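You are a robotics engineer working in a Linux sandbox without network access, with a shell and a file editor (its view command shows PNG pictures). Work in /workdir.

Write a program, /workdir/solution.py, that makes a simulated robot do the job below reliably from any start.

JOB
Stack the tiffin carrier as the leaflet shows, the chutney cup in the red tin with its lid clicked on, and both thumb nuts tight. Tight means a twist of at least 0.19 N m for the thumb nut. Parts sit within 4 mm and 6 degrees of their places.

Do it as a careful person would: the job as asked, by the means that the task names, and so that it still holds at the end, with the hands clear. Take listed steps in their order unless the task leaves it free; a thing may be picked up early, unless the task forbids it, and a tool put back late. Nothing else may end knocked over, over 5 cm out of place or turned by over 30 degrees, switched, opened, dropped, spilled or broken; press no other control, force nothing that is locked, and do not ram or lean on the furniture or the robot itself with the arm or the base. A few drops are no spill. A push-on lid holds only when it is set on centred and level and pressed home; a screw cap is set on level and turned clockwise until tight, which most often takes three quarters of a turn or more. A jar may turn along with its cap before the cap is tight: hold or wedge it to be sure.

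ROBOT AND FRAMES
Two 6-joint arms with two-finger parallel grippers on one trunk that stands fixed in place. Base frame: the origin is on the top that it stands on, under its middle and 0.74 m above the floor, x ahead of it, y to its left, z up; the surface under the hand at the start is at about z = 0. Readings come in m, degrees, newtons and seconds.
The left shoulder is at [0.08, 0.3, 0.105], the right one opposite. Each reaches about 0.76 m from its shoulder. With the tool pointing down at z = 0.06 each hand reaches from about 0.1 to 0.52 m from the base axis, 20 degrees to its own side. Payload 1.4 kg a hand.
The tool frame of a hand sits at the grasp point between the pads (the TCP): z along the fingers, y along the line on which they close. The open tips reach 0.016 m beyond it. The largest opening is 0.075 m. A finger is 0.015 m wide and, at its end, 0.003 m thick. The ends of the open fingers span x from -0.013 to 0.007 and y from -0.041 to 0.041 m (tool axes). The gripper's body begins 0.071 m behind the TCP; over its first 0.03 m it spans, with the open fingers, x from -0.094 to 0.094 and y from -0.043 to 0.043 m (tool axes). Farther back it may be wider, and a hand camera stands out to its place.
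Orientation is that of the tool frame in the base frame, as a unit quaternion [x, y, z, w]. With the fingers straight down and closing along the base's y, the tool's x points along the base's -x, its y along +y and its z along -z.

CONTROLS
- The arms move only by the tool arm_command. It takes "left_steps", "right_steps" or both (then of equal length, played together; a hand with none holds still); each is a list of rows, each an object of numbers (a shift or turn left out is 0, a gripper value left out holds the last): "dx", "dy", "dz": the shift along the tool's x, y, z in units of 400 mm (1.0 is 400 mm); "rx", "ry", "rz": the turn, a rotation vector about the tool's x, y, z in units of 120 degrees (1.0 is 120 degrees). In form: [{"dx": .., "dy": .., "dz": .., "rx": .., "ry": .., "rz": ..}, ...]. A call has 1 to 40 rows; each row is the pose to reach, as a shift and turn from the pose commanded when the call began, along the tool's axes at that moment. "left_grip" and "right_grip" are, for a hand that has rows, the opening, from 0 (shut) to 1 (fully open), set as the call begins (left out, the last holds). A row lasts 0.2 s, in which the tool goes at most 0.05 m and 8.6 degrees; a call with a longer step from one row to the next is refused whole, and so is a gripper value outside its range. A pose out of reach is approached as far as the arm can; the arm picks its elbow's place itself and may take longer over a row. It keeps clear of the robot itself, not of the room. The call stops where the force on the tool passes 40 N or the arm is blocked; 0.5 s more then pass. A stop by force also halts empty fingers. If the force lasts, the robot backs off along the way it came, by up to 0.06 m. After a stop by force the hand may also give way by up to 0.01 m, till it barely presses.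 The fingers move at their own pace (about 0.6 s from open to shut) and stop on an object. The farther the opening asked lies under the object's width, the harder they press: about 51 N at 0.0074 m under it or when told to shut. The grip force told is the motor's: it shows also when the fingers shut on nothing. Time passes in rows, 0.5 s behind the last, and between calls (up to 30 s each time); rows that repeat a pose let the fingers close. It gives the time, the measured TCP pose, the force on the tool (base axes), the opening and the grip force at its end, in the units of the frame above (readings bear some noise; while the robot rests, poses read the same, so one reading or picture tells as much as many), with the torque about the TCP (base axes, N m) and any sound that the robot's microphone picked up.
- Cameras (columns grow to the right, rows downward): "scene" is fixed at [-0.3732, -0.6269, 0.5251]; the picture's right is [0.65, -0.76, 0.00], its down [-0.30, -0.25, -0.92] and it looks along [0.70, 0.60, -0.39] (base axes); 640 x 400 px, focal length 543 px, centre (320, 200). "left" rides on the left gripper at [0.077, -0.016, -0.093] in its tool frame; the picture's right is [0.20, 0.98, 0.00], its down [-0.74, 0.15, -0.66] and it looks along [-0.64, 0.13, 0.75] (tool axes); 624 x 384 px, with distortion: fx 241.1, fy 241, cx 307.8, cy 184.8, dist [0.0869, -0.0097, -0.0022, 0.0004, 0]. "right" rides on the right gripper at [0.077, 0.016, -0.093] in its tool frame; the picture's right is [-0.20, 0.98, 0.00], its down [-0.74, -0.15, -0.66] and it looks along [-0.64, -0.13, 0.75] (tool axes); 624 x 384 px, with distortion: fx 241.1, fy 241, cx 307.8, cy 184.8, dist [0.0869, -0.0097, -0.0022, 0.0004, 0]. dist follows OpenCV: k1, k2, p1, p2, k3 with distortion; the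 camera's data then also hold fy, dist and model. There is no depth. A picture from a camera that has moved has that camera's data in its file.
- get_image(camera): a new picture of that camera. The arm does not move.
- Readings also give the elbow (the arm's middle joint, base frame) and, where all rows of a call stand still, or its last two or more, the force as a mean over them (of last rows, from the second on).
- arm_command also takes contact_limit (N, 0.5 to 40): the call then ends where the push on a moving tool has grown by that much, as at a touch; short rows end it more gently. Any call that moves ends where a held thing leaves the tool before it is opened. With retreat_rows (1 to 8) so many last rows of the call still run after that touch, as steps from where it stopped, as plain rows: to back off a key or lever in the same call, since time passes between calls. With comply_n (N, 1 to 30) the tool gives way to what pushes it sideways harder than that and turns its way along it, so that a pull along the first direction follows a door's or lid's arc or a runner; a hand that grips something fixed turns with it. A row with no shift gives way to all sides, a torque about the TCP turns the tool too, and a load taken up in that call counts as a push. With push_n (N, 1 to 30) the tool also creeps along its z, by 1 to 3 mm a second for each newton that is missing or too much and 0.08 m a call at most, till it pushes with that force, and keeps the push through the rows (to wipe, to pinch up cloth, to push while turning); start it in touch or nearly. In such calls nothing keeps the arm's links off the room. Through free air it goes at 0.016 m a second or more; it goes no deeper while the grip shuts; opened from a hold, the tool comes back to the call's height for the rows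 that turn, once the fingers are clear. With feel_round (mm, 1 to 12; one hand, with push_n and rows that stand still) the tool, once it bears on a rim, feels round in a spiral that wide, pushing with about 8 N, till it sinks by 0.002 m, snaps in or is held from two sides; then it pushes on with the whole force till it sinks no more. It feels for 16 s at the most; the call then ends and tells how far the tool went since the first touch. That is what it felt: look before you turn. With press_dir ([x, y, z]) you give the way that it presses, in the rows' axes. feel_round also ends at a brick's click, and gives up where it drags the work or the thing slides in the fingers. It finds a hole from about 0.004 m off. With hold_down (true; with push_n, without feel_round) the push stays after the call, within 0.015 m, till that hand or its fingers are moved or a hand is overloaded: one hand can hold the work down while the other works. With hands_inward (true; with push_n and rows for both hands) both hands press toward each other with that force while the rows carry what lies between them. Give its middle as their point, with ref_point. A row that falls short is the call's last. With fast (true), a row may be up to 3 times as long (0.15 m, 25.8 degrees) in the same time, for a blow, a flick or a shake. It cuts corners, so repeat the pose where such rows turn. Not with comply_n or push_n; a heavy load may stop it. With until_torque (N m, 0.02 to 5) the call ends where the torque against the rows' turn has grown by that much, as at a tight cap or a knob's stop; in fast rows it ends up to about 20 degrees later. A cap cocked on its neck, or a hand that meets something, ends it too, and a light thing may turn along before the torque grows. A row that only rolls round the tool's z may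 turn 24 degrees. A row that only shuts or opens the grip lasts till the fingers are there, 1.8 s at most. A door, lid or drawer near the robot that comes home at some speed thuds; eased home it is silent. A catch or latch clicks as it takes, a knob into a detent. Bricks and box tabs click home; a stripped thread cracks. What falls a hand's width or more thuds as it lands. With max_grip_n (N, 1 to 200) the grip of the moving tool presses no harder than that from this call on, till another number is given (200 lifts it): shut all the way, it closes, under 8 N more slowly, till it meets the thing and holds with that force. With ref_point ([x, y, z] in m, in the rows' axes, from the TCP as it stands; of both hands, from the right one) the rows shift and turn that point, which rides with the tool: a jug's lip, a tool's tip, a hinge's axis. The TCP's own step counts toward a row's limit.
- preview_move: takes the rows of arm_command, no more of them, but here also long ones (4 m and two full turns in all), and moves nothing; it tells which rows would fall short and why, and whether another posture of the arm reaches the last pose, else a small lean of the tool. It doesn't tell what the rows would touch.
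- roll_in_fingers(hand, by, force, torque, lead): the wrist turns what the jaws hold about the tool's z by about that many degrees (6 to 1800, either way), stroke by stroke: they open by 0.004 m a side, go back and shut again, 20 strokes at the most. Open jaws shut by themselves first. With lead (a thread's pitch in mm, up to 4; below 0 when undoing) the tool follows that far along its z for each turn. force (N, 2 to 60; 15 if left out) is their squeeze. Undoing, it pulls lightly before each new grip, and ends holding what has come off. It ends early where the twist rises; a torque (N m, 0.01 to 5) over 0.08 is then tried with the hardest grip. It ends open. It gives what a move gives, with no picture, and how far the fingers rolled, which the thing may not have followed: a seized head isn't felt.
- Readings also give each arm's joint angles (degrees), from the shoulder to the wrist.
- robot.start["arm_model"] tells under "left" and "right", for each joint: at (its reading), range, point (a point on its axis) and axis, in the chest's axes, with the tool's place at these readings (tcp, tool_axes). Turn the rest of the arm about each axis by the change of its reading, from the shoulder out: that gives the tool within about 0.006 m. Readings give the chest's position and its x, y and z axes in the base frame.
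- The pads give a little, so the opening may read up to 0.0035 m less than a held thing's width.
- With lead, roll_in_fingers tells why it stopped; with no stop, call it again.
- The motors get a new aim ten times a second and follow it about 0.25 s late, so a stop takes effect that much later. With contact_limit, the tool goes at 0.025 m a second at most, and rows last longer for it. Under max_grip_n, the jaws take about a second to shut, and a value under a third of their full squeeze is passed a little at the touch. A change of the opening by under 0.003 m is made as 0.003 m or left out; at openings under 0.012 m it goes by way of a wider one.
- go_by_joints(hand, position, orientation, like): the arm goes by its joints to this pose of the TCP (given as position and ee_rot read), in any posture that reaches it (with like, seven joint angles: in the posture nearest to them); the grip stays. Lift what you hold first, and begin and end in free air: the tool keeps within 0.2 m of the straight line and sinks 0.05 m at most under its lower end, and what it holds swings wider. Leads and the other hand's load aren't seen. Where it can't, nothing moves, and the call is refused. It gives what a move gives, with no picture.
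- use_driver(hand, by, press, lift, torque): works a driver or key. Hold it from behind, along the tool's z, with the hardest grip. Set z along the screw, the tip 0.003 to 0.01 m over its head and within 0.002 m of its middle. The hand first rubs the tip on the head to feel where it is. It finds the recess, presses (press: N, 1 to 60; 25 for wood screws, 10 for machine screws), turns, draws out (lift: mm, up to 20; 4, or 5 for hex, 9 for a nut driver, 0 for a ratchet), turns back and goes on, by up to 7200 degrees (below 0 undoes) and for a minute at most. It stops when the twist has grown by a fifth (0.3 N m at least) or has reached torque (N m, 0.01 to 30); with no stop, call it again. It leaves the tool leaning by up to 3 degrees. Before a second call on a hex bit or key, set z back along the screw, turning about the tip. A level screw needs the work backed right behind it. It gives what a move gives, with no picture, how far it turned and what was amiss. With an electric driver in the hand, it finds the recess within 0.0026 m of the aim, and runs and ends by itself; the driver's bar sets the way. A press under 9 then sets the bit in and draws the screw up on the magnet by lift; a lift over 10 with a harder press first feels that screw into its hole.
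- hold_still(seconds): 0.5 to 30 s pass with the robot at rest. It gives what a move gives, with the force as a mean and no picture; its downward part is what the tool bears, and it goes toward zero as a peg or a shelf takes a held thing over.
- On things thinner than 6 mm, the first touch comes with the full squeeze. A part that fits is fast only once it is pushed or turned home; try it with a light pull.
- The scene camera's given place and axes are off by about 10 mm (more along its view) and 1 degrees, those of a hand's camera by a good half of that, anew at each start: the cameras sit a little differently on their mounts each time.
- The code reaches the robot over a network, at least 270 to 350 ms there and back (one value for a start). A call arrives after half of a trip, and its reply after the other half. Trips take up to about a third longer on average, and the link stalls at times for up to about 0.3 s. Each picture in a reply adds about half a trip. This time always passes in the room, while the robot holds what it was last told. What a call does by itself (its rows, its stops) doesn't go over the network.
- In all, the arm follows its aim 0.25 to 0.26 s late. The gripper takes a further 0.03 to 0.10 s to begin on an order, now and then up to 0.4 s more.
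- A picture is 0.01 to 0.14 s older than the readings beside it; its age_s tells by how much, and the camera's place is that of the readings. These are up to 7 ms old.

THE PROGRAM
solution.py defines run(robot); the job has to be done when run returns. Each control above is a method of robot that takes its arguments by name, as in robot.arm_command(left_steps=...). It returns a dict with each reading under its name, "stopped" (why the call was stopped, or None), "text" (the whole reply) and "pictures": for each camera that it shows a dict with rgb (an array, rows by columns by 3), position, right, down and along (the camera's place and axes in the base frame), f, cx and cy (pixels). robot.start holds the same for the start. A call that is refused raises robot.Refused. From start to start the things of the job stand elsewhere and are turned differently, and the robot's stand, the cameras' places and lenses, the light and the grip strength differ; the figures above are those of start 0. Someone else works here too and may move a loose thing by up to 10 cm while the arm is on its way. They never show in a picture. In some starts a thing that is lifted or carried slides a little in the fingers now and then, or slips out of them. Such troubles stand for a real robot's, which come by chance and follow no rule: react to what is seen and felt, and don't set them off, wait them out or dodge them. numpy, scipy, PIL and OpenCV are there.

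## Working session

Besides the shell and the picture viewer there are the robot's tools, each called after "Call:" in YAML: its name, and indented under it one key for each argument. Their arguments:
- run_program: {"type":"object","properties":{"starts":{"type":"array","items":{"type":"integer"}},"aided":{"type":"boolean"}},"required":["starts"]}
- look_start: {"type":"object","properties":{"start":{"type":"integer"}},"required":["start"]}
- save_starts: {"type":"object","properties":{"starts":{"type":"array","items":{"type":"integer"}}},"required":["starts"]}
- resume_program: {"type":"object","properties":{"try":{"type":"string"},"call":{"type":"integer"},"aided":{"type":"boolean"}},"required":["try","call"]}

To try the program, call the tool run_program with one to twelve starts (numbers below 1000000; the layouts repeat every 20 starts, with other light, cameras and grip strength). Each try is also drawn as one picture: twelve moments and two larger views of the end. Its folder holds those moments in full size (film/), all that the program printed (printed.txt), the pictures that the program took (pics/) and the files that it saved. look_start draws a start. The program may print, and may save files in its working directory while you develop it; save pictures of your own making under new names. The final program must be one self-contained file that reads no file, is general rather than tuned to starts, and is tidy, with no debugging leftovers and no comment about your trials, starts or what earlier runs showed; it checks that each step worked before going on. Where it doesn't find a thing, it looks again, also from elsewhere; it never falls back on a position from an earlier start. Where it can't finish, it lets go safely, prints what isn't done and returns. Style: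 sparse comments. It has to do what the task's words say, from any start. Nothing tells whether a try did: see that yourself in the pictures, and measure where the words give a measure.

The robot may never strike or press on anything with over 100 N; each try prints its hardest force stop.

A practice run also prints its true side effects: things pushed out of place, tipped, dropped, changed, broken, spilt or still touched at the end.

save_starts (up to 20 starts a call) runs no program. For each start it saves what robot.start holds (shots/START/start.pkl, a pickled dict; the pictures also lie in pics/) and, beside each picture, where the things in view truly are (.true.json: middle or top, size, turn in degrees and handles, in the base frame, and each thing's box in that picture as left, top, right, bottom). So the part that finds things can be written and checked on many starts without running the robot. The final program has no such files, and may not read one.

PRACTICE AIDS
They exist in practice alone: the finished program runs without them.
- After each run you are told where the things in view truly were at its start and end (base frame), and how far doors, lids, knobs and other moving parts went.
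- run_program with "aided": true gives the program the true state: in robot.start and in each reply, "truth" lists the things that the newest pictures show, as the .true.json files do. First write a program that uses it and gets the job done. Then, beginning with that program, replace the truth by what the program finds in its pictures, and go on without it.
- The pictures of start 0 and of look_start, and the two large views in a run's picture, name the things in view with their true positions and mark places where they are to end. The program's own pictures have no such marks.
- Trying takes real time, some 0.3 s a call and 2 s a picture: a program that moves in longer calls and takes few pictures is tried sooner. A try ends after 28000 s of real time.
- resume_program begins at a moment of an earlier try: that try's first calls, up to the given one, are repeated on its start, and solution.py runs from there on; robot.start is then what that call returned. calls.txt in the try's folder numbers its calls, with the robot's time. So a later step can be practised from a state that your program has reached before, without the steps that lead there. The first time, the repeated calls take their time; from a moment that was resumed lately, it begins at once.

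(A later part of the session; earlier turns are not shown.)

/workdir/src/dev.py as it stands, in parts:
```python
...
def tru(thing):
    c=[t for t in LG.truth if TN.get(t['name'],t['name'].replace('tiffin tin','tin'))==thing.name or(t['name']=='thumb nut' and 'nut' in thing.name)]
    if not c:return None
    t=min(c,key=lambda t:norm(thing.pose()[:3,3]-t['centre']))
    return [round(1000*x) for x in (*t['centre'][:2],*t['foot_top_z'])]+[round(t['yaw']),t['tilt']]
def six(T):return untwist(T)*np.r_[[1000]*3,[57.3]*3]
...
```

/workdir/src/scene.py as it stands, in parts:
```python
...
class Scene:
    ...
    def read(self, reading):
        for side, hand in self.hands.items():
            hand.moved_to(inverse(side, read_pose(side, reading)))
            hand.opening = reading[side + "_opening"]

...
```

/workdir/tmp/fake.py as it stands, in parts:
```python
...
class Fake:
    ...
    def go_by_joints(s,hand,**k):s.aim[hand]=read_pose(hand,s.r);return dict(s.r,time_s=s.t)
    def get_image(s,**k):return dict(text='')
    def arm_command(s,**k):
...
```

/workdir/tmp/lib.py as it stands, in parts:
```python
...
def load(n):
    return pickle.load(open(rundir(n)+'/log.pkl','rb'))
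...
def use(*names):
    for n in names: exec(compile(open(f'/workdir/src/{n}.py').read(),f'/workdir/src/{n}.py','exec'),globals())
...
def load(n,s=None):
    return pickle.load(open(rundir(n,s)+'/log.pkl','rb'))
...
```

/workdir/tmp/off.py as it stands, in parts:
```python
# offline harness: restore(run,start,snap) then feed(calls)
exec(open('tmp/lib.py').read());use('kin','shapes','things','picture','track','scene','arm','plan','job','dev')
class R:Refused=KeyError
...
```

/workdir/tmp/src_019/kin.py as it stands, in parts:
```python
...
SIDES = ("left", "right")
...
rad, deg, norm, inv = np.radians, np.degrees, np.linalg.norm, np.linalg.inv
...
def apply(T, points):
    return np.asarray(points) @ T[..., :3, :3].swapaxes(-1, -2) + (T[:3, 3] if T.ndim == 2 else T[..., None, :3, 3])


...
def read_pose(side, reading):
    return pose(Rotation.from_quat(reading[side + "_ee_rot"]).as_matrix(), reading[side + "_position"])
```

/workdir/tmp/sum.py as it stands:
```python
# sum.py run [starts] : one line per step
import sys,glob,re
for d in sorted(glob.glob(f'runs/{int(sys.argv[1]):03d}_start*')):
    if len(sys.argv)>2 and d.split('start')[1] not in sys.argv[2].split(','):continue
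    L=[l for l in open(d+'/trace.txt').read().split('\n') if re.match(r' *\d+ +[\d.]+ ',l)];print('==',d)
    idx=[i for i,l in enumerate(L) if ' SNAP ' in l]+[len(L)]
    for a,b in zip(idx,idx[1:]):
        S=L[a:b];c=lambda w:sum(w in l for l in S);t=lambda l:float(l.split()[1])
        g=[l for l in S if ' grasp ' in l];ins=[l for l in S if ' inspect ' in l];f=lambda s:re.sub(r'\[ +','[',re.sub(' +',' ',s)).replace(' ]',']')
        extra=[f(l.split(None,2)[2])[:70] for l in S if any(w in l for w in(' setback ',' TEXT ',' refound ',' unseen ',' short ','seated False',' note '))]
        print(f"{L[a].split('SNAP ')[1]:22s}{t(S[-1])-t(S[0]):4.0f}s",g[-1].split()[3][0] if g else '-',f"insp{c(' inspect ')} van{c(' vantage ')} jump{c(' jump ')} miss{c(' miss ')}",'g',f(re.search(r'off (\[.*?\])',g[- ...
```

Call:
run_program:
  starts: [0,3,5,6]
  aided: true

```text
start 0: the program ran to its end; ended at 2204 s after 965 calls; force stops 0; side effects: tiffin nut0 is still touched; picture: runs/020_start0/film.png
truly, at the start (base frame, m): tiffin frame middle [0.378, 0.021, 0.106], turned 180.0 degrees; green tiffin tin middle [0.446, -0.367, 0.028], turned -85.0 degrees; blue tiffin tin middle [0.285, 0.329, 0.028], turned -75.0 degrees; yellow tiffin tin middle [0.297, -0.162, 0.028], turned -76.0 degrees; red tiffin tin middle [0.442, 0.32, 0.028], turned -84.0 degrees; chutney cup middle [0.465, 0.185, 0.016], turned -90.0 degrees; tiffin lid middle [0.442, -0.189, 0.017], turned -93.0 degrees; tiffin handle middle [0.322, -0.357, 0.025], turned -61.0 degrees; chutney cup lid middle [0.385, 0.185, 0.009], turned -90.0 degrees; thumb nut middle [0.324, 0.152, 0.011], turned 136.0 degrees; thumb nut middle [0.263, 0.185, 0.011], turned -90.0 degrees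; small tiffin tray middle [0.37, 0.275, 0.006], turned -90.0 degrees; large tiffin tray middle [0.372, -0.278, 0.006], turned -89.0 degrees; tiffin leaflet middle [0.638, 0.314, 0.133], turned -90.0 degrees
truly, at the end (base frame, m): tiffin frame middle [0.333, -0.016, 0.11], turned 95.0 degrees; green tiffin tin middle [0.335, -0.013, 0.033], turned -85.0 degrees; blue tiffin tin middle [0.334, -0.015, 0.074], turned -86.0 degrees; yellow tiffin tin middle [0.335, -0.015, 0.116], turned -85.0 degrees; red tiffin tin middle [0.335, -0.018, 0.158], turned 95.0 degrees; tiffin lid middle [0.334, -0.019, 0.189], turned -86.0 degrees; tiffin handle middle [0.334, -0.02, 0.222], turned -84.0 degrees; thumb nut middle [0.328, 0.045, 0.215], turned 87.0 degrees; thumb nut middle [0.339, -0.087, 0.21], turned 63.0 degrees; small tiffin tray middle [0.37, 0.275, 0.006], turned -90.0 degrees; large tiffin tray middle [0.369, -0.301, 0.006], turned -87.0 degrees; tiffin leaflet middle [0.638, 0.314, 0.133], turned -90.0 degrees
dev time cap

start 3: the program ran to its end; ended at 2202 s after 856 calls; force stops 0; side effects: none; picture: runs/020_start3/film.png
truly, at the start (base frame, m): tiffin frame middle [0.356, -0.091, 0.106], turned -85.0 degrees; green tiffin tin middle [0.445, -0.482, 0.028], turned -84.0 degrees; blue tiffin tin middle [0.296, 0.21, 0.028], turned -98.0 degrees; yellow tiffin tin middle [0.296, -0.308, 0.028], turned -91.0 degrees; red tiffin tin middle [0.439, 0.203, 0.028], turned -87.0 degrees; chutney cup middle [0.455, 0.067, 0.016], turned -93.0 degrees; tiffin lid middle [0.434, -0.275, 0.017], turned 81.0 degrees; tiffin handle middle [0.301, -0.486, 0.025], turned -80.0 degrees; chutney cup lid middle [0.375, 0.071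, 0.009], turned -93.0 degrees; thumb nut middle [0.31, 0.074, 0.011], turned -93.0 degrees; thumb nut middle [0.253, 0.077, 0.011], turned -93.0 degrees; large tiffin tray middle [0.37, -0.394, 0.006], turned -88.0 degrees; small tiffin tray middle [0.365, 0.162, 0.006], turned -93.0 degrees; tiffin leaflet middle [0.64, 0.22, 0.133], turned -90.0 degrees; roti cloth middle [0.206, 0.631, 0.013], its own corners [[0.13, 0.636, 0.001], [0.206, 0.678, 0.001], [0.332, 0.682, 0.001], [0.219, 0.58, 0.001]], 30% lying open
truly, at the end (base frame, m): tiffin frame middle [0.399, -0.101, 0.106], turned -150.0 degrees; green tiffin tin middle [0.399, -0.102, 0.029], turned -150.0 degrees; blue tiffin tin middle [0.398, -0.102, 0.071], turned -150.0 degrees; yellow tiffin tin middle [0.399, -0.101, 0.113], turned -150.0 degrees; red tiffin tin middle [0.397, -0.101, 0.155], turned -150.0 degrees; tiffin lid middle [0.398, -0.102, 0.186], turned 29.0 degrees; tiffin handle middle [0.399, -0.102, 0.218], turned 29.0 degrees; thumb nut middle [0.456, -0.068, 0.209], turned -80.0 degrees; thumb nut middle [0.342, -0.135, 0.209], turned -136.0 degrees; small tiffin tray middle [0.365, 0.162, 0.006], turned -93.0 degrees; roti cloth middle [0.206, 0.631, 0.013], its own corners [[0.13, 0.636, 0.001], [0.206, 0.678, 0.001], [0.332, 0.682, 0.001], [0.219, 0.58, 0.001]], 30% lying open; tiffin leaflet middle [0.64, 0.22, 0.133], turned -90.0 degrees
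Stopped, since the first thumb nut can't be found. Not done: tightening the nuts.
dev time cap

start 5: the program ran to its end; ended at 1727 s after 505 calls; force stops 0; side effects: none; picture: runs/020_start5/film.png
truly, at the start (base frame, m): tiffin frame middle [0.286, -0.025, 0.106], turned -11.0 degrees; green tiffin tin middle [0.395, -0.395, 0.028], turned -84.0 degrees; blue tiffin tin middle [0.226, 0.269, 0.029], turned 157.0 degrees; yellow tiffin tin middle [0.246, -0.221, 0.028], turned -91.0 degrees; red tiffin tin middle [0.392, 0.27, 0.028], turned -84.0 degrees; chutney cup middle [0.445, 0.116, 0.016], turned -10.0 degrees; tiffin lid middle [0.39, -0.217, 0.017], turned -92.0 degrees; tiffin handle middle [0.251, -0.399, 0.025], turned -80.0 degrees; chutney cup lid middle [0.343, 0.142, 0.009], turned -73.0 degrees; thumb nut middle [0.27, 0.135, 0.011], turned -90.0 degrees; thumb nut middle [0.213, 0.135, 0.011], turned -90.0 degrees; large tiffin tray middle [0.32, -0.307, 0.006], turned -88.0 degrees; small tiffin tray middle [0.32, 0.225, 0.006], turned -90.0 degrees; tiffin leaflet middle [0.586, 0.263, 0.133], turned -89.0 degrees
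truly, at the end (base frame, m): tiffin frame middle [0.286, -0.025, 0.106], turned -11.0 degrees; green tiffin tin middle [0.395, -0.395, 0.028], turned -84.0 degrees; blue tiffin tin middle [0.218, 0.233, 0.03], turned 169.0 degrees; yellow tiffin tin middle [0.246, -0.221, 0.028], turned -91.0 degrees; red tiffin tin middle [0.336, 0.263, 0.03], turned -69.0 degrees; chutney cup middle [0.406, 0.232, 0.02], turned 29.0 degrees; tiffin lid middle [0.39, -0.217, 0.017], turned -92.0 degrees; tiffin handle middle [0.251, -0.399, 0.025], turned -80.0 degrees; chutney cup lid middle [0.29, 0.195, 0.014], turned -76.0 degrees; thumb nut middle [0.252, 0.079, 0.02], turned 31.0 degrees; thumb nut middle [0.148, 0.204, 0.014], turned 139.0 degrees; small tiffin tray middle [0.294, 0.167, 0.012], turned -76.0 degrees; tiffin leaflet middle [0.586, 0.263, 0.133], turned -89.0 degrees; large tiffin tray middle [0.32, -0.307, 0.006], turned -88.0 degrees

start 6: the program ran to its end; ended at 1171 s after 391 calls; force stops 0; side effects: tiffin handle was dropped, not set down; tiffin lid was dropped, not set down; tiffin green was dropped, not set down; picture: runs/020_start6/film.png
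truly, at the start (base frame, m): tiffin frame middle [0.312, 0.012, 0.106], turned 101.0 degrees; green tiffin tin middle [0.444, -0.383, 0.028], turned -86.0 degrees; blue tiffin tin middle [0.298, 0.32, 0.028], turned -95.0 degrees; yellow tiffin tin middle [0.28, -0.187, 0.028], turned -57.0 degrees; red tiffin tin middle [0.442, 0.32, 0.028], turned -84.0 degrees; chutney cup middle [0.493, 0.196, 0.016], turned 74.0 degrees; tiffin lid middle [0.466, -0.172, 0.017], turned 16.0 degrees; tiffin handle middle [0.3, -0.384, 0.025], turned -82.0 degrees; chutney cup lid middle [0.385, 0.185, 0.009], turned -90.0 degrees; thumb nut middle [0.32, 0.185, 0.011], turned -90.0 degrees; thumb nut middle [0.263, 0.185, 0.011], turned -90.0 degrees; small tiffin tray middle [0.37, 0.275, 0.006], turned -90.0 degrees; large tiffin tray middle [0.372, -0.294, 0.006], turned -90.0 degrees; tiffin leaflet middle [0.64, 0.32, 0.133], turned -90.0 degrees
truly, at the end (base frame, m): tiffin frame middle [0.307, 0.018, 0.106], turned 109.0 degrees; green tiffin tin middle [0.438, -0.363, 0.028], turned 162.0 degrees; blue tiffin tin middle [0.298, 0.32, 0.028], turned -95.0 degrees; yellow tiffin tin middle [0.28, -0.187, 0.028], turned -57.0 degrees; red tiffin tin middle [0.442, 0.32, 0.028], turned -84.0 degrees; chutney cup middle [0.495, 0.205, 0.016], turned 51.0 degrees; tiffin lid middle [0.452, -0.157, 0.021], turned -7.0 degrees; tiffin handle middle [0.325, -0.385, 0.013], turned 76.0 degrees; chutney cup lid middle [0.377, 0.168, 0.009], turned 134.0 degrees; thumb nut middle [0.423, 0.109, 0.007], turned -121.0 degrees; thumb nut middle [0.263, 0.185, 0.011], turned -90.0 degrees; small tiffin tray middle [0.37, 0.275, 0.006], turned -90.0 degrees; large tiffin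 tray middle [0.372, -0.294, 0.006], turned -90.0 degrees; tiffin leaflet middle [0.64, 0.32, 0.133], turned -90.0 degrees
```

```bash
cd /workdir; python tmp/sum.py 20 0 3 | cut -c1-260 | head -90
```

```text
== runs/020_start0
green tin 85           128s r insp13 van3 jump2 miss9 g [2.1 -1.8 0.2 0.2 0.1 -0.1] [-0.1 1.7 3.6 0.6 0.1 -0.2]
blue tin 142           126s l insp13 van3 jump1 miss8 g [-0.4 -1.1 -0.1 0.3 -0.1 0.1] [1.1 0.1 46.3 0.2 0.4 0.5]
yellow tin 197         103s r insp10 van2 jump0 miss8 g [-0.1 -0.9 0.5 0.2 0.1 0.2] [-1.2 0.8 88.3 -0.2 0.6 0.3]
red tin 243            104s l insp12 van2 jump0 miss27 g [0.2 0.3 -0.6 0. -0. 0.1] [0.6 -0.8 129.5 -0.1 -0.5 -0.]
chutney cup 294         80s l insp11 van3 jump0 miss26 g [0.3 -0.2 -0.5 0. 0.2 0.] [1. 0. 7.8 1. 1.2 -0.2]
cup lid 338            109s l insp9 van2 jump1 miss8 g [0. -0.9 1.1 0.2 -0.1 -0.1] [0.2 0.2 16.5 -0.8 -0.9 0.1] TEXT heard: snap
tiffin lid 387         116s r insp12 van3 jump0 miss2 g [-0.4 -0.7 -0.5 0.2 -0. -0.] [-1.3 2.8 172.3 0.7 -0.6 -0.3]
handle 439              88s r insp9 van2 jump1 miss2 g [-0.1 -0.7 -0.3 -0.2 0.1 -0.1] [-0.3 -0.3 196.2 -0.4 -0.4 -0.1]
first thumb nut 481    104s l insp9 van2 jump3 miss5 g [-2. 0.4 -3.1 -0.1 -0.1 0.1] [0.8 -0. 207.6 0.5 -1.1 -79.9] note first stroke 80.0
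second thumb nut 527   167s l insp21 van4 jump0 miss3 g [-0.8 -0. -1.4 0.3 0.1 -0.] [1. -0.4 207.9 -0.1 0.7 -60.3] note first stroke 60.0
tightening the nuts 612 755s l insp31 van8 jump4 miss101 g [-1.4 -0.3 0.5 -0.2 -0.1 0.1] [-7.9 0.1 211. 0.9 3.3 1.2] note sweeps [(-0.066, -10, -65, 50), (0.066, -265, -320, 50)] note friction [[0.08, 0.09, 0.08], [0.05, 0.11, 0.07]] note twisted | l by 36 tw 
```

View /workdir/runs/020_start0/film.png

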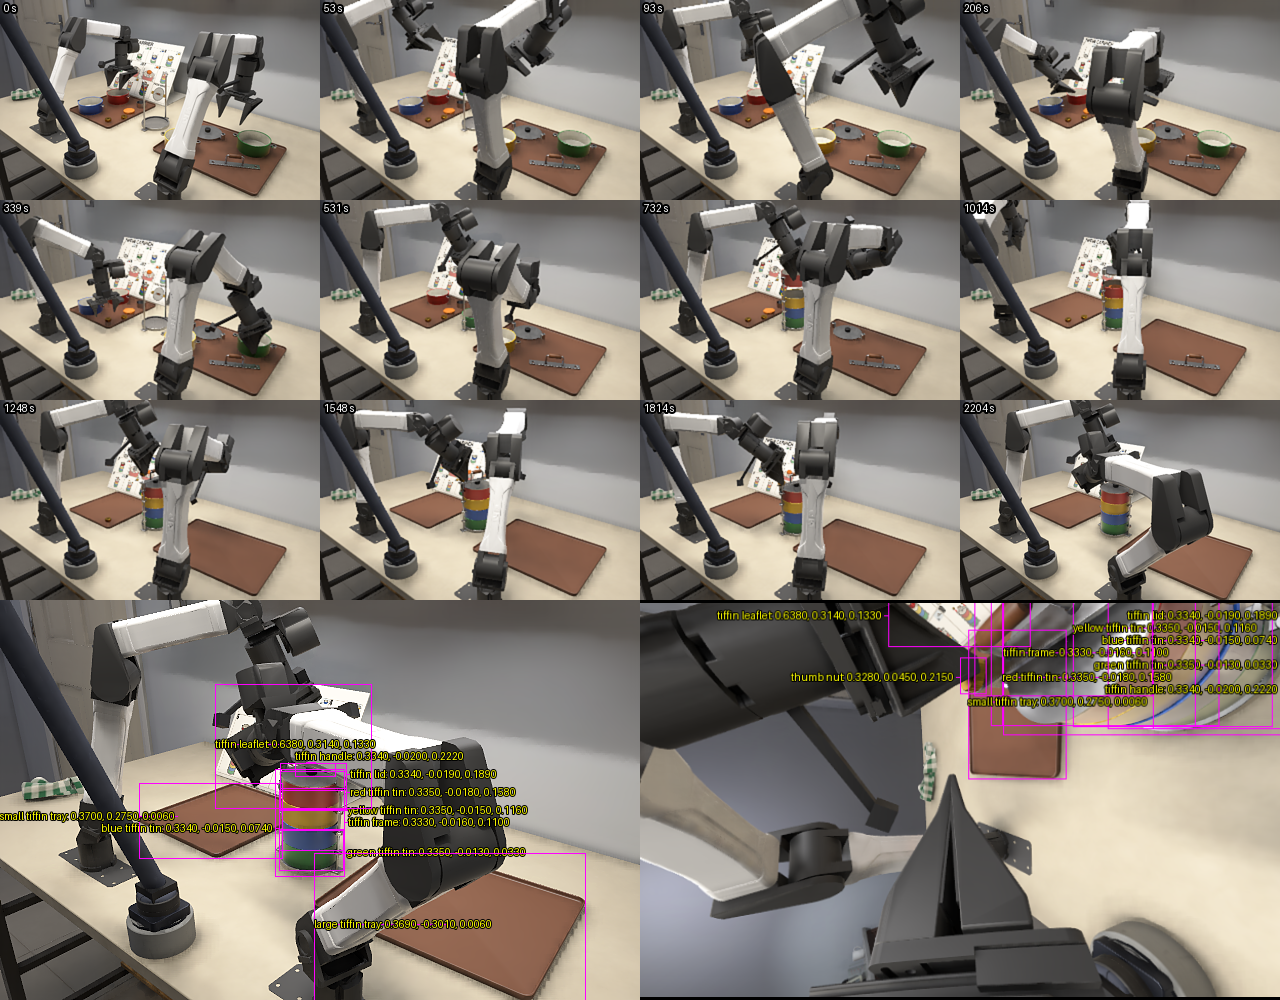

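```bash
cd /workdir; ls -la --time-style=full-iso runs/020_start*/log.pkl runs/020_start*/snap_* | awk '{print $7,$9}' | cut -c1-8,19- | sort | paste - - - | cut -c1-200; ls -la --time-style=full-iso solution.py
```

```text
12:01:18 runs/020_start6/snap_33.pkl	12:01:24 runs/020_start3/snap_33.pkl	12:01:29 runs/020_start5/snap_33.pkl
12:03:17 runs/020_start6/snap_45.pkl	12:03:59 runs/020_start5/snap_45.pkl	12:06:34 runs/020_start6/snap_64.pkl
12:07:42 runs/020_start3/snap_72.pkl	12:07:54 runs/020_start5/snap_66.pkl	12:09:55 runs/020_start6/snap_84.pkl
12:10:27 runs/020_start0/snap_85.pkl	12:10:42 runs/020_start5/snap_85.pkl	12:11:26 runs/020_start6/snap_99.pkl
12:14:07 runs/020_start6/snap_118.pkl	12:14:28 runs/020_start3/snap_121.pkl	12:14:48 runs/020_start5/snap_110.pkl
12:15:55 runs/020_start6/snap_137.pkl	12:16:45 runs/020_start6/snap_148.pkl	12:17:03 runs/020_start0/snap_142.pkl
12:17:54 runs/020_start5/snap_138.pkl	12:18:36 runs/020_start6/snap_171.pkl	12:19:51 runs/020_start3/snap_166.pkl
12:20:26 runs/020_start5/snap_158.pkl	12:20:29 runs/020_start6/snap_192.pkl	12:21:32 runs/020_start6/snap_205.pkl
12:22:49 runs/020_start0/snap_197.pkl	12:23:23 runs/020_start5/snap_180.pkl	12:24:10 runs/020_start6/snap_225.pkl
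12:25:07 runs/020_start5/snap_191.pkl	12:25:10 runs/020_start3/snap_207.pkl	12:25:28 runs/020_start6/snap_238.pkl
12:27:58 runs/020_start5/snap_209.pkl	12:28:12 runs/020_start6/snap_257.pkl	12:29:12 runs/020_start0/snap_243.pkl
12:30:47 runs/020_start6/snap_275.pkl	12:31:03 runs/020_start3/snap_255.pkl	12:31:33 runs/020_start5/snap_233.pkl
12:32:17 runs/020_start6/snap_286.pkl	12:35:03 runs/020_start6/snap_304.pkl	12:36:10 runs/020_start0/snap_294.pkl
12:38:34 runs/020_start3/snap_313.pkl	12:40:37 runs/020_start0/snap_338.pkl	12:42:27 runs/020_start3/snap_350.pkl
12:45:14 runs/020_start5/snap_315.pkl	12:46:36 runs/020_start6/log.pkl	12:46:53 runs/020_start0/snap_387.pkl
12:49:10 runs/020_start5/snap_338.pkl	12:53:54 runs/020_start0/snap_439.pkl	12:58:34 runs/020_start3/snap_476.pkl
12:58:54 runs/020_start0/snap_481.pkl	13:05:33 runs/020_start5/snap_435.pkl	13:05:44 runs/020_start3/snap_515.pkl
13:06:56 runs/020_start0/snap_527.pkl	13:15:52 runs/020_start3/snap_555.pkl	13:16:15 runs/020_start5/snap_477.pkl
13:24:12 runs/020_start0/snap_612.pkl	13:26:11 runs/020_start5/log.pkl	14:31:48 runs/020_start3/log.pkl
14:51:28 runs/020_start0/log.pkl		
-rw-r--r-- 1 agent agent 118615 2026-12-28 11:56:28.083974437 +0000 solution.py
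```

```bash
cd /workdir; awk '$1>=612' runs/020_start0/trace.txt | grep -E 'note|setback|wound|short|TEXT|refound|jump' | sed -E 's/ +/ /g; s/\[ /[/g' | cut -c1-250 | awk '!/wound/ || (n++%4==0)' | head -70
```

```text
 614 1448.4 jump right frame [-2.6 1.3 0.2 -0.4 -0.4 -1.3] 0.47 0.53
 614 1448.4 note sweeps [(-0.066, -10, -65, 50), (0.066, -265, -320, 50)]
 625 1482.7 wound l h 207.6 [314, 24, 208, 222, 96, 0] F[-1.9 0.8 0.7] Tz 0.09 o 26.4 g 15 r h 207.8 [446, 16, 208, 222, 77, 0] F[4.7 2.6 1.8] Tz 0.09 o 25.6 g 7 | frame [380.3 19.7 0.2 -0.4 1. ] [380, 20, 0, 213, 177, 0]
 637 1513.9 wound l h 207.1 [309, 22, 207, 222, -116, 0] F[-2.9 -0.8 0.3] Tz 0.09 o 26.4 g 13 r h 207.3 [437, -10, 207, 222, -69, 0] F[5.2 1.1 2.6] Tz 0.09 o 25.6 g 8 | frame [378.6 6.6 0.6 -10.7 0.6] [373, 6, 0, 213, 166, 0]
 649 1544.7 wound l h 206.4 [308, 23, 207, 221, 26, 0] F[-2.9 -0.2 -0.8] Tz 0.14 o 26.4 g 15 r h 206.7 [436, -12, 207, 221, 78, 0] F[0.8 -0.6 2.8] Tz 0.12 o 25.6 g 7 | frame [374.2 5. 0.7 -14.8 0.6] [372, 5, 0, 213, 165, 0]
 661 1575.5 wound l h 205.8 [306, 20, 206, 220, 168, 0] F[-2.7 -0.1 -0.1] Tz 0.09 o 26.2 g 15 r h 206.1 [434, -13, 206, 221, -139, 0] F[3.7 0.9 3.4] Tz 0.08 o 25.6 g 6 | frame [373.1 3.6 0.7 -14.3 0.5] [370, 4, 0, 213, 166, 0]
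 673 1606.4 wound l h 205.2 [305, 20, 205, 220, -48, 0] F[-3.5 0.1 0. ] Tz 0.11 o 26.2 g 14 r h 205.5 [433, -13, 206, 220, 6, 0] F[2.3 0.4 3.4] Tz 0.10 o 25.6 g 6 | frame [371.6 2.3 0.7 -13.8 0.5] [369, 3, 0, 213, 165, 0]
 685 1637.1 wound l h 204.6 [302, 19, 205, 219, 95, 0] F[-3.2 1. -0.5] Tz 0.10 o 26.2 g 14 r h 204.9 [430, -14, 205, 219, 150, 0] F[1.5 1.3 3.8] Tz 0.10 o 25.6 g 5 | frame [369.7 2.5 0.7 -13.4 0.5] [366, 2, 0, 213, 165, 0]
 697 1668.0 wound l h 204.0 [301, 19, 204, 219, -120, 0] F[-3.6 -0.7 1.3] Tz 0.09 o 26.4 g 14 r h 204.3 [429, -13, 204, 219, -66, 0] F[2.3 1.5 3.3] Tz 0.09 o 25.6 g 7 | frame [367.4 2.3 0.7 -13.6 0.5] [365, 3, 0, 213, 166, 0]
 709 1698.5 wound l h 203.3 [298, 19, 204, 218, 23, 0] F[-4.1 0.1 -0.5] Tz 0.10 o 26.4 g 13 r h 203.6 [426, -14, 204, 218, 78, 0] F[1.7 0.7 3.6] Tz 0.08 o 25.6 g 6 | frame [364.8 2.9 0.7 -15.1 0.5] [362, 2, 0, 214, 165, 0]
 721 1729.3 wound l h 202.6 [294, 17, 203, 218, 167, 0] F[-3.8 0.8 0.2] Tz 0.07 o 26.2 g 14 r h 203.0 [422, -16, 203, 218, -138, 0] F[2.3 0.6 3.6] Tz 0.11 o 25.6 g 6 | frame [361.5 0.7 0.8 -14.8 0.5] [358, 0, 0, 214, 166, 0]
 733 1760.1 wound l h 202.0 [294, 20, 203, 217, 113, 0] F[-2.2 0.6 -0.3] Tz 0.08 o 25.2 g 11 r h 202.4 [421, -16, 203, 217, 6, 0] F[2.1 0. 2.6] Tz 0.09 o 25.6 g 6 | frame [360. 0.4 0.8 -15.9 0.5] [357, 2, 0, 213, 164, 0]
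 738 1770.7 note friction [[0.08, 0.09, 0.08], [0.05, 0.11, 0.07]]
 742 1779.6 note twisted | l by 36 tw -0.01 sur 0.00 h 202.0 F[2.1 -6. 1.5] Tz 0.06 o 25.8 g 51 | r by 36 tw 0.01 sur 0.00 h 202.3 F[5.4 2.6 2.5] Tz 0.07 o 25.8 g 51
 743 1782.2 note twisted | l by 19 tw 0.02 sur 0.00 h 202.0 F[-2.1 -0.5 0.3] Tz 0.09 o 25.8 g 51 | r by 19 tw 0.04 sur 0.00 h 202.3 F[4.5 1. 1.5] Tz 0.11 o 25.8 g 51
 747 1791.1 note twisted | l by 34 tw 0.05 sur 0.00 h 201.8 F[0.5 -4. 2. ] Tz 0.12 o 25.0 g 50 | r by 31 tw 0.05 sur 0.00 h 202.2 F[5.3 3.7 2.5] Tz 0.11 o 24.8 g 52
 748 1793.8 note twisted | l by 20 tw 0.01 sur 0.00 h 201.8 F[-4.2 1.6 0. ] Tz 0.08 o 24.8 g 51 | r by 24 tw 0.05 sur 0.00 h 202.1 F[4.4 1.6 2.3] Tz 0.12 o 24.8 g 51
 752 1802.5 note twisted | l by 30 tw 0.02 sur 0.00 h 201.9 F[1.1 -5.3 2.7] Tz 0.09 o 25.8 g 52 | r by 30 tw 0.03 sur 0.00 h 202.1 F[5.2 2.5 2.9] Tz 0.09 o 25.6 g 51
 753 1805.4 note twisted | l by 25 tw 0.05 sur 0.00 h 201.8 F[-3.2 0.4 -1.1] Tz 0.12 o 25.8 g 51 | r by 26 tw 0.06 sur 0.00 h 202.0 F[3.9 2.5 2.4] Tz 0.14 o 25.6 g 51
 757 1814.2 note twisted | l by 30 tw 0.05 sur 0.00 h 201.7 F[-0.9 -2.8 1.3] Tz 0.12 o 24.8 g 50 | r by 28 tw 0.09 sur 0.00 h 202.0 F[4.5 1.2 3.1] Tz 0.15 o 24.6 g 52
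 758 1817.0 note twisted | l by 25 tw 0.08 sur 0.00 h 201.6 F[-3.2 1.9 0.2] Tz 0.15 o 24.8 g 51 | r by 25 tw 0.21 sur 0.00 h 201.9 F[4.2 1. 3.3] Tz 0.28 o 24.6 g 52
 762 1825.8 note twisted | l by 27 tw 0.07 sur 0.00 h 201.6 F[2.9 -3.3 0.4] Tz 0.15 o 25.8 g 51 | r by 10 tw 0.16 sur 0.00 h 201.9 F[5.2 0. 4. ] Tz 0.21 o 25.6 g 51
 763 1828.6 note twisted | l by 27 tw 0.18 sur 0.00 h 201.6 F[-1.3 0.6 1.1] Tz 0.26 o 25.8 g 51 | r by 10 tw 0.07 sur 0.00 h 201.9 F[4.1 -0.6 2.7] Tz 0.13 o 24.6 g 51
 764 1830.7 note twisted | l by 6 tw 0.17 sur 0.00 h 201.5 F[-2.7 2.3 0.2] Tz 0.25 o 25.8 g 51 | r by 10 tw 0.27 sur 0.05 h 201.9 F[3.9 -1.3 3. ] Tz 0.33 o 24.6 g 51
 765 1832.7 note twisted | l by 0 tw -0.21 sur 0.00 h 201.5 F[4.4 -0.6 2.6] Tz -0.11 o 25.8 g 51 | r by 8 tw 0.32 sur 0.15 h 201.9 F[3.9 -0.8 3.9] Tz 0.38 o 24.6 g 50
 768 1838.5 setback the fingers didn't get the nuts
 773 1843.1 note sweeps [(-0.066, -24, -92, 55), (0.066, -264, -332, 50)]
 786 1871.5 note friction [[0.08, 0.05, 0.12], [0.12, 0.05, 0.03]]
 790 1879.7 note twisted | l by 14 tw 0.19 sur 0.00 h 201.8 F[-0.2 -1.7 1.7] Tz 0.26 o 25.8 g 51 | r by 8 tw 0.26 sur 0.04 h 201.6 F[4.9 -1.1 4.6] Tz 0.30 o 24.6 g 51
 791 1881.9 note twisted | l by 13 tw 0.25 sur 0.03 h 201.7 F[0.1 -0.8 3.2] Tz 0.33 o 25.8 g 51 | r by 8 tw 0.37 sur 0.18 h 201.6 F[4.9 -2.6 4.9] Tz 0.41 o 24.6 g 51
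 792 1883.9 note twisted | l by 8 tw 0.27 sur 0.08 h 201.7 F[1. -1.2 2.7] Tz 0.35 o 25.8 g 51 | r by 0 tw 0.08 sur 0.18 h 201.6 F[-3.2 -5.2 0.2] Tz 0.16 o 24.6 g 51
 795 1888.9 setback the fingers didn't get the nuts
 802 1903.5 jump right first thumb nut [-2.3 7.1 -0.3 -0.1 -0.2 -0.2] 0.23 0.66
 803 1903.5 note sweeps [(-0.066, -43, -97, 60), (0.066, -278, -332, 45)]
 817 1937.0 note friction [[0.08, 0.11, 0.11], [0.09, 0.08, 0.07]]
 821 1944.8 note twisted | l by 8 tw 0.18 sur 0.00 h 201.9 F[0.4 -1.3 3.2] Tz 0.28 o 25.2 g 51 | r by 8 tw 0.29 sur 0.07 h 201.4 F[4.9 -1.6 3.8] Tz 0.35 o 24.6 g 51
 822 1946.8 note twisted | l by 8 tw 0.27 sur 0.05 h 201.9 F[-3.3 1.3 0.4] Tz 0.36 o 25.2 g 51 | r by 0 tw 0.02 sur 0.07 h 201.4 F[-4. -3.8 0.9] Tz 0.11 o 24.6 g 51
 823 1948.8 note twisted | l by 8 tw 0.31 sur 0.14 h 201.9 F[-3.4 0.9 -0.3] Tz 0.40 o 25.2 g 51 | r by 0 tw -0.04 sur 0.07 h 201.4 F[-3.6 -3.2 -0.4] Tz 0.05 o 24.6 g 51
 827 1955.5 note twisted | l by 8 tw 0.12 sur 0.00 h 201.9 F[0.4 -2. 2.2] Tz 0.21 o 25.6 g 51 | r by 8 tw 0.17 sur 0.00 h 201.4 F[4.8 1.1 2.5] Tz 0.23 o 24.6 g 51
 828 1957.6 note twisted | l by 8 tw -0.10 sur 0.00 h 201.9 F[-1.6 2.7 -0.1] Tz 0.00 o 25.2 g 51 | r by 8 tw 0.31 sur 0.09 h 201.4 F[4.5 0.2 3.6] Tz 0.37 o 24.6 g 51
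 829 1959.6 note twisted | l by 8 tw 0.29 sur 0.07 h 201.9 F[-2.5 1. 0.2] Tz 0.38 o 24.6 g 51 | r by 0 tw -0.25 sur 0.09 h 201.4 F[-6.3 -1.8 -1.4] Tz -0.15 o 24.6 g 50
 830 1961.6 note twisted | l by 8 tw 0.33 sur 0.18 h 201.8 F[-2.3 0.7 0.9] Tz 0.42 o 24.6 g 51 | r by 0 tw -0.15 sur 0.09 h 201.4 F[-5.9 -3.1 -2.3] Tz -0.05 o 24.6 g 51
 831 1961.6 note truth [302, 26, 202, 217, 148, 0] [400, -62, 202, 216, 105, 0] [351, -18, 0, 213, 138, 0]
 835 1967.2 note truth [301, 25, 202, 217, 147, 0] [399, -64, 202, 216, 105, 0] [350, -20, 0, 213, 138, 0]
 836 1969.7 note probe | l -49.1 tw 0.12 F[1.8 -2.1 3.6] Tz 0.22 o 25.6 g 52 | r -283.9 tw -0.01 F[4.1 1.1 3.3] Tz 0.05 o 0.0 g 40
 837 1969.7 note truth [307, 28, 202, 217, 142, 0] [396, -70, 202, 216, 99, 0] [352, -21, 0, 213, 132, 0]
 838 1972.2 note probe | l -54.3 tw 0.33 F[-2.2 0.9 0. ] Tz 0.42 o 25.6 g 51 | r -291.8 tw 0.01 F[3.6 1.2 2.6] Tz 0.08 o 0.0 g 39
 839 1972.2 note truth [310, 29, 202, 216, 137, 0] [390, -76, 202, 216, 95, 0] [350, -23, 0, 213, 128, 0]
 840 1974.7 note probe | l -59.2 tw 0.41 F[-2.5 0.2 -0.5] Tz 0.50 o 25.6 g 51 | r -299.6 tw 0.01 F[3. 0.8 2.2] Tz 0.08 o 0.0 g 39
 841 1974.7 note truth [310, 28, 202, 216, 132, 0] [388, -78, 202, 216, 93, 0] [349, -25, 0, 213, 126, 0]
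 842 1977.2 note probe | l -64.1 tw 0.25 F[-1.4 0.2 -0.5] Tz 0.34 o 25.6 g 52 | r -307.4 tw -0.01 F[5.1 0.9 3.3] Tz 0.05 o 0.0 g 39
 843 1977.2 note truth [311, 30, 202, 216, 127, 0] [385, -80, 202, 216, 91, 0] [348, -25, 0, 213, 124, 0]
 844 1979.7 note probe | l -68.5 tw 0.39 F[-1.1 0.7 0. ] Tz 0.49 o 25.6 g 51 | r -315.3 tw -0.00 F[3.4 1.4 3.1] Tz 0.07 o 0.0 g 39
 845 1979.7 note truth [312, 29, 202, 216, 123, 0] [382, -83, 202, 216, 89, 0] [347, -27, 0, 213, 122, 0]
 846 1982.2 note probe | l -73.3 tw 0.26 F[-0.9 0. -0.5] Tz 0.36 o 25.6 g 51 | r -323.1 tw -0.00 F[4. 1.3 3.1] Tz 0.07 o 0.0 g 39
 847 1982.2 note truth [313, 29, 202, 216, 119, 0] [377, -86, 202, 216, 86, 0] [345, -28, 0, 213, 119, 0]
 848 1984.8 note probe | l -78.0 tw 0.43 F[-1.1 -0.7 -0.6] Tz 0.52 o 25.6 g 51 | r -330.8 tw 0.02 F[-2.3 -3.2 -3.9] Tz 0.09 o 0.0 g 40
 849 1984.8 note truth [315, 28, 202, 217, 114, 0] [372, -91, 202, 217, 82, 0] [344, -32, 0, 213, 116, 0]
 850 1987.3 note probe | l -82.8 tw 0.36 F[-0.2 -1.1 0.4] Tz 0.46 o 25.6 g 51 | r -338.8 tw -0.02 F[-2. -3.4 -4.4] Tz 0.05 o 0.0 g 40
 851 1987.3 note truth [315, 27, 202, 217, 109, 1] [363, -96, 203, 218, 78, 1] [340, -35, 0, 215, 111, 1]
 852 1989.8 note probe | l -87.8 tw 0.35 F[-1.1 -1.2 0.2] Tz 0.44 o 25.6 g 51 | r -346.5 tw 0.02 F[-2.1 -4. -4.5] Tz 0.09 o 0.0 g 39
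 853 1989.8 note truth [316, 26, 202, 217, 104, 1] [354, -100, 203, 218, 74, 1] [337, -38, -1, 215, 107, 1]
 858 1997.4 setback the carrier is out of sight
 860 1997.4 note sweeps [(-0.066, -42, -84, 50), (0.066, -292, -334, 35)]
 873 2024.3 note friction [[0.09, 0.09, 0.1], [0.06, 0.11, 0.08]]
 877 2031.7 note twisted | l by 8 tw 0.19 sur 0.00 h 202.0 F[1.4 -1. 0.5] Tz 0.29 o 24.8 g 51 | r by 8 tw 0.28 sur 0.06 h 201.4 F[2.9 0.3 3.7] Tz 0.35 o 25.2 g 51
 878 2033.8 note twisted | l by 8 tw 0.26 sur 0.04 h 202.0 F[-0.4 1.7 0.3] Tz 0.36 o 24.8 g 51 | r by 8 tw 0.35 sur 0.19 h 201.4 F[1.1 -0.8 4.8] Tz 0.43 o 25.0 g 52
 879 2035.8 note twisted | l by 8 tw 0.41 sur 0.23 h 201.9 F[-2.1 1.1 0.1] Tz 0.50 o 24.8 g 51 | r by 0 tw -0.17 sur 0.19 h 201.4 F[-7.5 -1.1 -2.1] Tz -0.07 o 24.8 g 51
 883 2042.4 note twisted | l by 8 tw -0.04 sur 0.00 h 201.9 F[2.2 -1.8 1.6] Tz 0.06 o 25.0 g 51 | r by 8 tw 0.28 sur 0.06 h 201.3 F[3. 0.4 3.6] Tz 0.35 o 24.4 g 50
 884 2044.7 short stopped in row 6 (right hand): the held thing left the tool; the commanded pose is now the
```

```bash
cd /workdir; cat > tmp/fr.py <<'E'
exec(open('tmp/lib.py').read());use('kin')
import sys
run,st,a,b=map(int,sys.argv[1:5]);L=load(run,st);np.set_printoptions(precision=1,suppress=True)
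for i in range(a,min(b+1,len(L))):
    n,k,r,_=L[i];s=f'{i} {n[:3]} '
    if n=='get_image':
        T={t['name']:t for t in r.get('truth',[])};f=T.get('tiffin frame')
        s+=k['camera'][0]+' '+(f"frame {f['centre'][:2]} {f['yaw']} t{f['tilt']}" if f else '')+' nuts '+str([(*[round(1000*x) for x in t['centre'][:2]],round(1000*t['foot_top_z'][0]),round(t['yaw'])) for t in r.get('truth',[]) if t['name']=='thumb nut'])
    else:
        s+=f"t{r['time_s']:.0f} "
        for h in SIDES:
            if h+'_steps' in k or k.get('hand')==h:
                T=read_pose(h,r);c=apply(T,(0,0,.008));s+=f"|{h[0]} n{len(k.get(h+'_steps',[]))} g{k.get(h+'_grip',np.nan)*75:.0f} {c*1000} y{deg(np.arctan2(T[1,1],T[0,1])):.0f} o{r[h+'_opening']*1000:.1f} F{np.array(r[h+'_contact_force'])} "
        s+=(r.get('stopped') or '')[:50]
    print(s.replace('[ ','[').replace('  ',' '))
E
python tmp/fr.py 20 0 618 634;python tmp/fr.py 20 0 748 774
```

```text
618 get r frame [0.378, 0.022] 179.0 t0 nuts [(312, 22, 208, 150), (444, 21, 208, 135)]
619 arm t1472 |l n7 g38 [293.5 16.9 252.6] y51 o38.0 F[-1.1 0.5 3.4] |r n7 g38 [431.9 24.4 251.7] y158 o38.2 F[1.3 -0.4 1.8] 
620 get l frame [0.378, 0.022] 179.0 t0 nuts [(312, 22, 208, 150), (444, 21, 208, 135)]
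621 get r frame [0.378, 0.022] 179.0 t0 nuts [(312, 22, 208, 150), (444, 21, 208, 135)]
622 arm t1476 |l n7 g38 [304.7  5.5 239.7] y51 o38.0 F[-1.5 -1.5 2.3] |r n7 g38 [436.5 38.6 242.2] y158 o38.2 F[0.1 -1.4 2.2] 
623 arm t1478 |l n9 g38 [302.5  5.7 233.8] y79 o38.0 F[-0.7 4.3 -3. ] |r n9 g38 [434.6 41.3 228. ] y-175 o38.2 F[-7.5 -3. -3.8] 
624 get l frame [0.378, 0.022] 179.0 t0 nuts [(312, 22, 208, 150), (444, 21, 208, 136)]
625 arm t1483 |l n14 g24 [309.1 13. 238.4] y25 o26.4 F[-1.9 0.8 0.7] |r n14 g24 [439.8 37.3 241. ] y130 o25.6 F[4.7 2.6 1.8] 
626 arm t1486 |l n13 g38 [303.8  8.6 234.2] y79 o38.2 F[0.9 3.8 -4.2] |r n13 g38 [437.5 41.4 231.4] y-175 o38.4 F[-6.5 -3. -4. ] 
627 get r frame [0.38, 0.02] 177.0 t0 nuts [(314, 24, 208, 96), (446, 16, 208, 78)]
628 arm t1490 |l n14 g24 [309.5  9.1 239.2] y24 o25.6 F[-2.2 -0.1 0.4] |r n14 g24 [443.3 27.2 240.3] y129 o25.4 F[4.6 0.7 2.7] 
629 arm t1494 |l n13 g38 [308.4  6.1 233.2] y79 o38.4 F[-0.3 4. -2.8] |r n13 g38 [442.1 35.1 231.7] y-175 o38.2 F[-6.6 -1.7 -3.7] 
630 get l frame [0.38, 0.01] 173.0 t0 nuts [(315, 18, 208, 44), (446, 1, 208, 38)]
631 arm t1498 |l n14 g24 [307.9  7.8 238.5] y24 o26.4 F[-3.4 0.9 0.2] |r n14 g24 [441.6 24.9 246. ] y130 o24.8 F[5.1 2.3 2.5] 
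632 arm t1502 |l n13 g38 [304.7  5.5 230. ] y79 o38.2 F[-0.8 3.4 -4.2] |r n13 g38 [438.7 21.1 227.3] y-175 o37.8 F[-6.2 -1.4 -4.4] 
633 get r frame [0.378, 0.009] 171.0 t0 nuts [(313, 19, 207, -11), (443, -2, 208, 36)]
634 arm t1506 |l n14 g24 [306.8  8.4 235.3] y24 o25.6 F[-3.2 1.2 -1.3] |r n14 g24 [438.2 18.2 241.5] y130 o25.8 F[5.2 2.8 3.4] 
748 arm t1794 |l n9 gnan [282.6  3. 231.5] y23 o24.8 F[-4.2 1.6 0. ] |r n9 gnan [413.  -0.7 237.2] y130 o24.8 F[4.4 1.6 2.3] 
749 arm t1797 |l n12 g38 [280.6  2.2 226. ] y79 o37.8 F[0.  3.3 -3.5] |r n12 g38 [413.1 -3. 226.7] y-175 o37.8 F[-5.8 -1.3 -4.1] 
750 get l frame [0.353, -0.006] 165.0 t0 nuts [(289, 11, 202, 8), (417, -23, 202, -105)]
751 arm t1800 |l n5 g0 [278.7  0.3 226.1] y80 o25.8 F[2. 4.7 1.1] |r n5 g0 [410.8 -3.9 228.7] y-174 o25.6 F[6.7 3.2 3.4] 
752 arm t1802 |l n11 gnan [279.4 -5. 232.3] y50 o25.8 F[1.1 -5.3 2.7] |r n11 gnan [410.  -2. 235.5] y156 o25.6 F[5.2 2.5 2.9] 
753 arm t1805 |l n10 gnan [280.6 -2.8 232.1] y24 o25.8 F[-3.2 0.4 -1.1] |r n10 gnan [410.2 -3.5 238.3] y131 o25.6 F[3.9 2.5 2.4] 
754 arm t1809 |l n13 g38 [277.2 -1.1 226.1] y79 o37.8 F[0.7 4.1 -2.5] |r n13 g38 [410.6 -8.1 224.7] y-174 o37.6 F[-6.4 -1.1 -3.9] 
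755 get r frame [0.351, -0.008] 166.0 t0 nuts [(287, 8, 202, -49), (415, -25, 202, -162)]
756 arm t1811 |l n5 g0 [276.2 -2.5 226.3] y79 o24.8 F[0.2 5.9 0. ] |r n5 g0 [409.3 -8. 226.7] y-174 o25.2 F[5.1 4.3 3.1] 
757 arm t1814 |l n10 gnan [277.2 -5. 232.4] y49 o24.8 F[-0.9 -2.8 1.3] |r n10 gnan [407.1 -8.2 233.5] y158 o24.6 F[4.5 1.2 3.1] 
758 arm t1817 |l n10 gnan [278.9 -1.5 232.2] y24 o24.8 F[-3.2 1.9 0.2] |r n10 gnan [406.3 -8.7 236.5] y134 o24.6 F[4.2 1. 3.3] 
759 arm t1820 |l n13 g38 [275.5 -3.6 225.8] y79 o37.8 F[0.1 3.9 -3. ] |r n13 g38 [409.2 -9.1 225.1] y-175 o37.6 F[-5.9 -0.4 -3.7] 
760 get l frame [0.349, -0.009] 164.0 t0 nuts [(285, 9, 202, -102), (412, -28, 202, 153)]
761 arm t1823 |l n5 g0 [275.  -3.9 225.9] y79 o25.8 F[2.5 3.6 0. ] |r n5 g0 [407.4 -9.3 227.1] y-175 o25.6 F[6.1 3.3 4.3] 
762 arm t1826 |l n10 gnan [278.6 -1.9 231.2] y55 o25.8 F[2.9 -3.3 0.4] |r n10 gnan [406.1 -13.7 229.2] y176 o25.6 F[5.2 0. 4. ] 
763 arm t1829 |l n10 gnan [280.9  0.5 231.7] y30 o25.8 F[-1.3 0.6 1.1] |r n10 gnan [405.9 -13.3 232.1] y166 o24.6 F[4.1 -0.6 2.7] 
764 arm t1831 |l n6 gnan [280.9  2.7 231.4] y26 o25.8 F[-2.7 2.3 0.2] |r n6 gnan [404.5 -15.4 233.8] y156 o24.6 F[3.9 -1.3 3. ] 
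765 arm t1833 |l n6 gnan [279.6  1.7 232.1] y27 o25.8 F[4.4 -0.6 2.6] |r n6 gnan [405. -15.3 235.4] y148 o24.6 F[3.9 -0.8 3.9] 
766 arm t1836 |l n12 g38 [273.5 -2.8 225.7] y79 o37.8 F[0.1 3.6 -2.6] |r n12 g38 [405.9 -9.2 238.4] y148 o37.6 F[-0.7 -1.6 1.3] 
767 get l frame [0.349, -0.011] 157.0 t0 nuts [(288, 14, 202, -155), (409, -37, 202, 132)]
768 arm t1838 |l n5 g0 [275.6  0.9 226.5] y79 o24.8 F[-0.4 -4.5 2. ] |r n5 g0 [404.3 -15.4 245.9] y148 o0.0 F[3.1 2.6 2.6] 
769 arm t1840 |l n1 g37 [275.7  1. 230. ] y79 o36.8 F[-0.3 -3.3 3.1] 
770 arm t1842 |l n5 gnan [275.3 -0.3 257.4] y79 o36.8 F[-0.9 3.6 -3.3] 
771 arm t1843 |r n4 gnan [403.6 -16. 265.4] y148 o0.0 F[-3.4 -2.1 -2.9] 
772 get r frame [0.348, -0.012] 158.0 t0 nuts [(287, 13, 202, -155), (409, -37, 202, 132)]
773 get l frame [0.348, -0.012] 158.0 t0 nuts [(287, 13, 202, -155), (409, -37, 202, 132)]
774 arm t1851 |l n22 g38 [265.5 27.2 258.3] y32 o36.8 F[-0.2 -2.2 2.7] 
```

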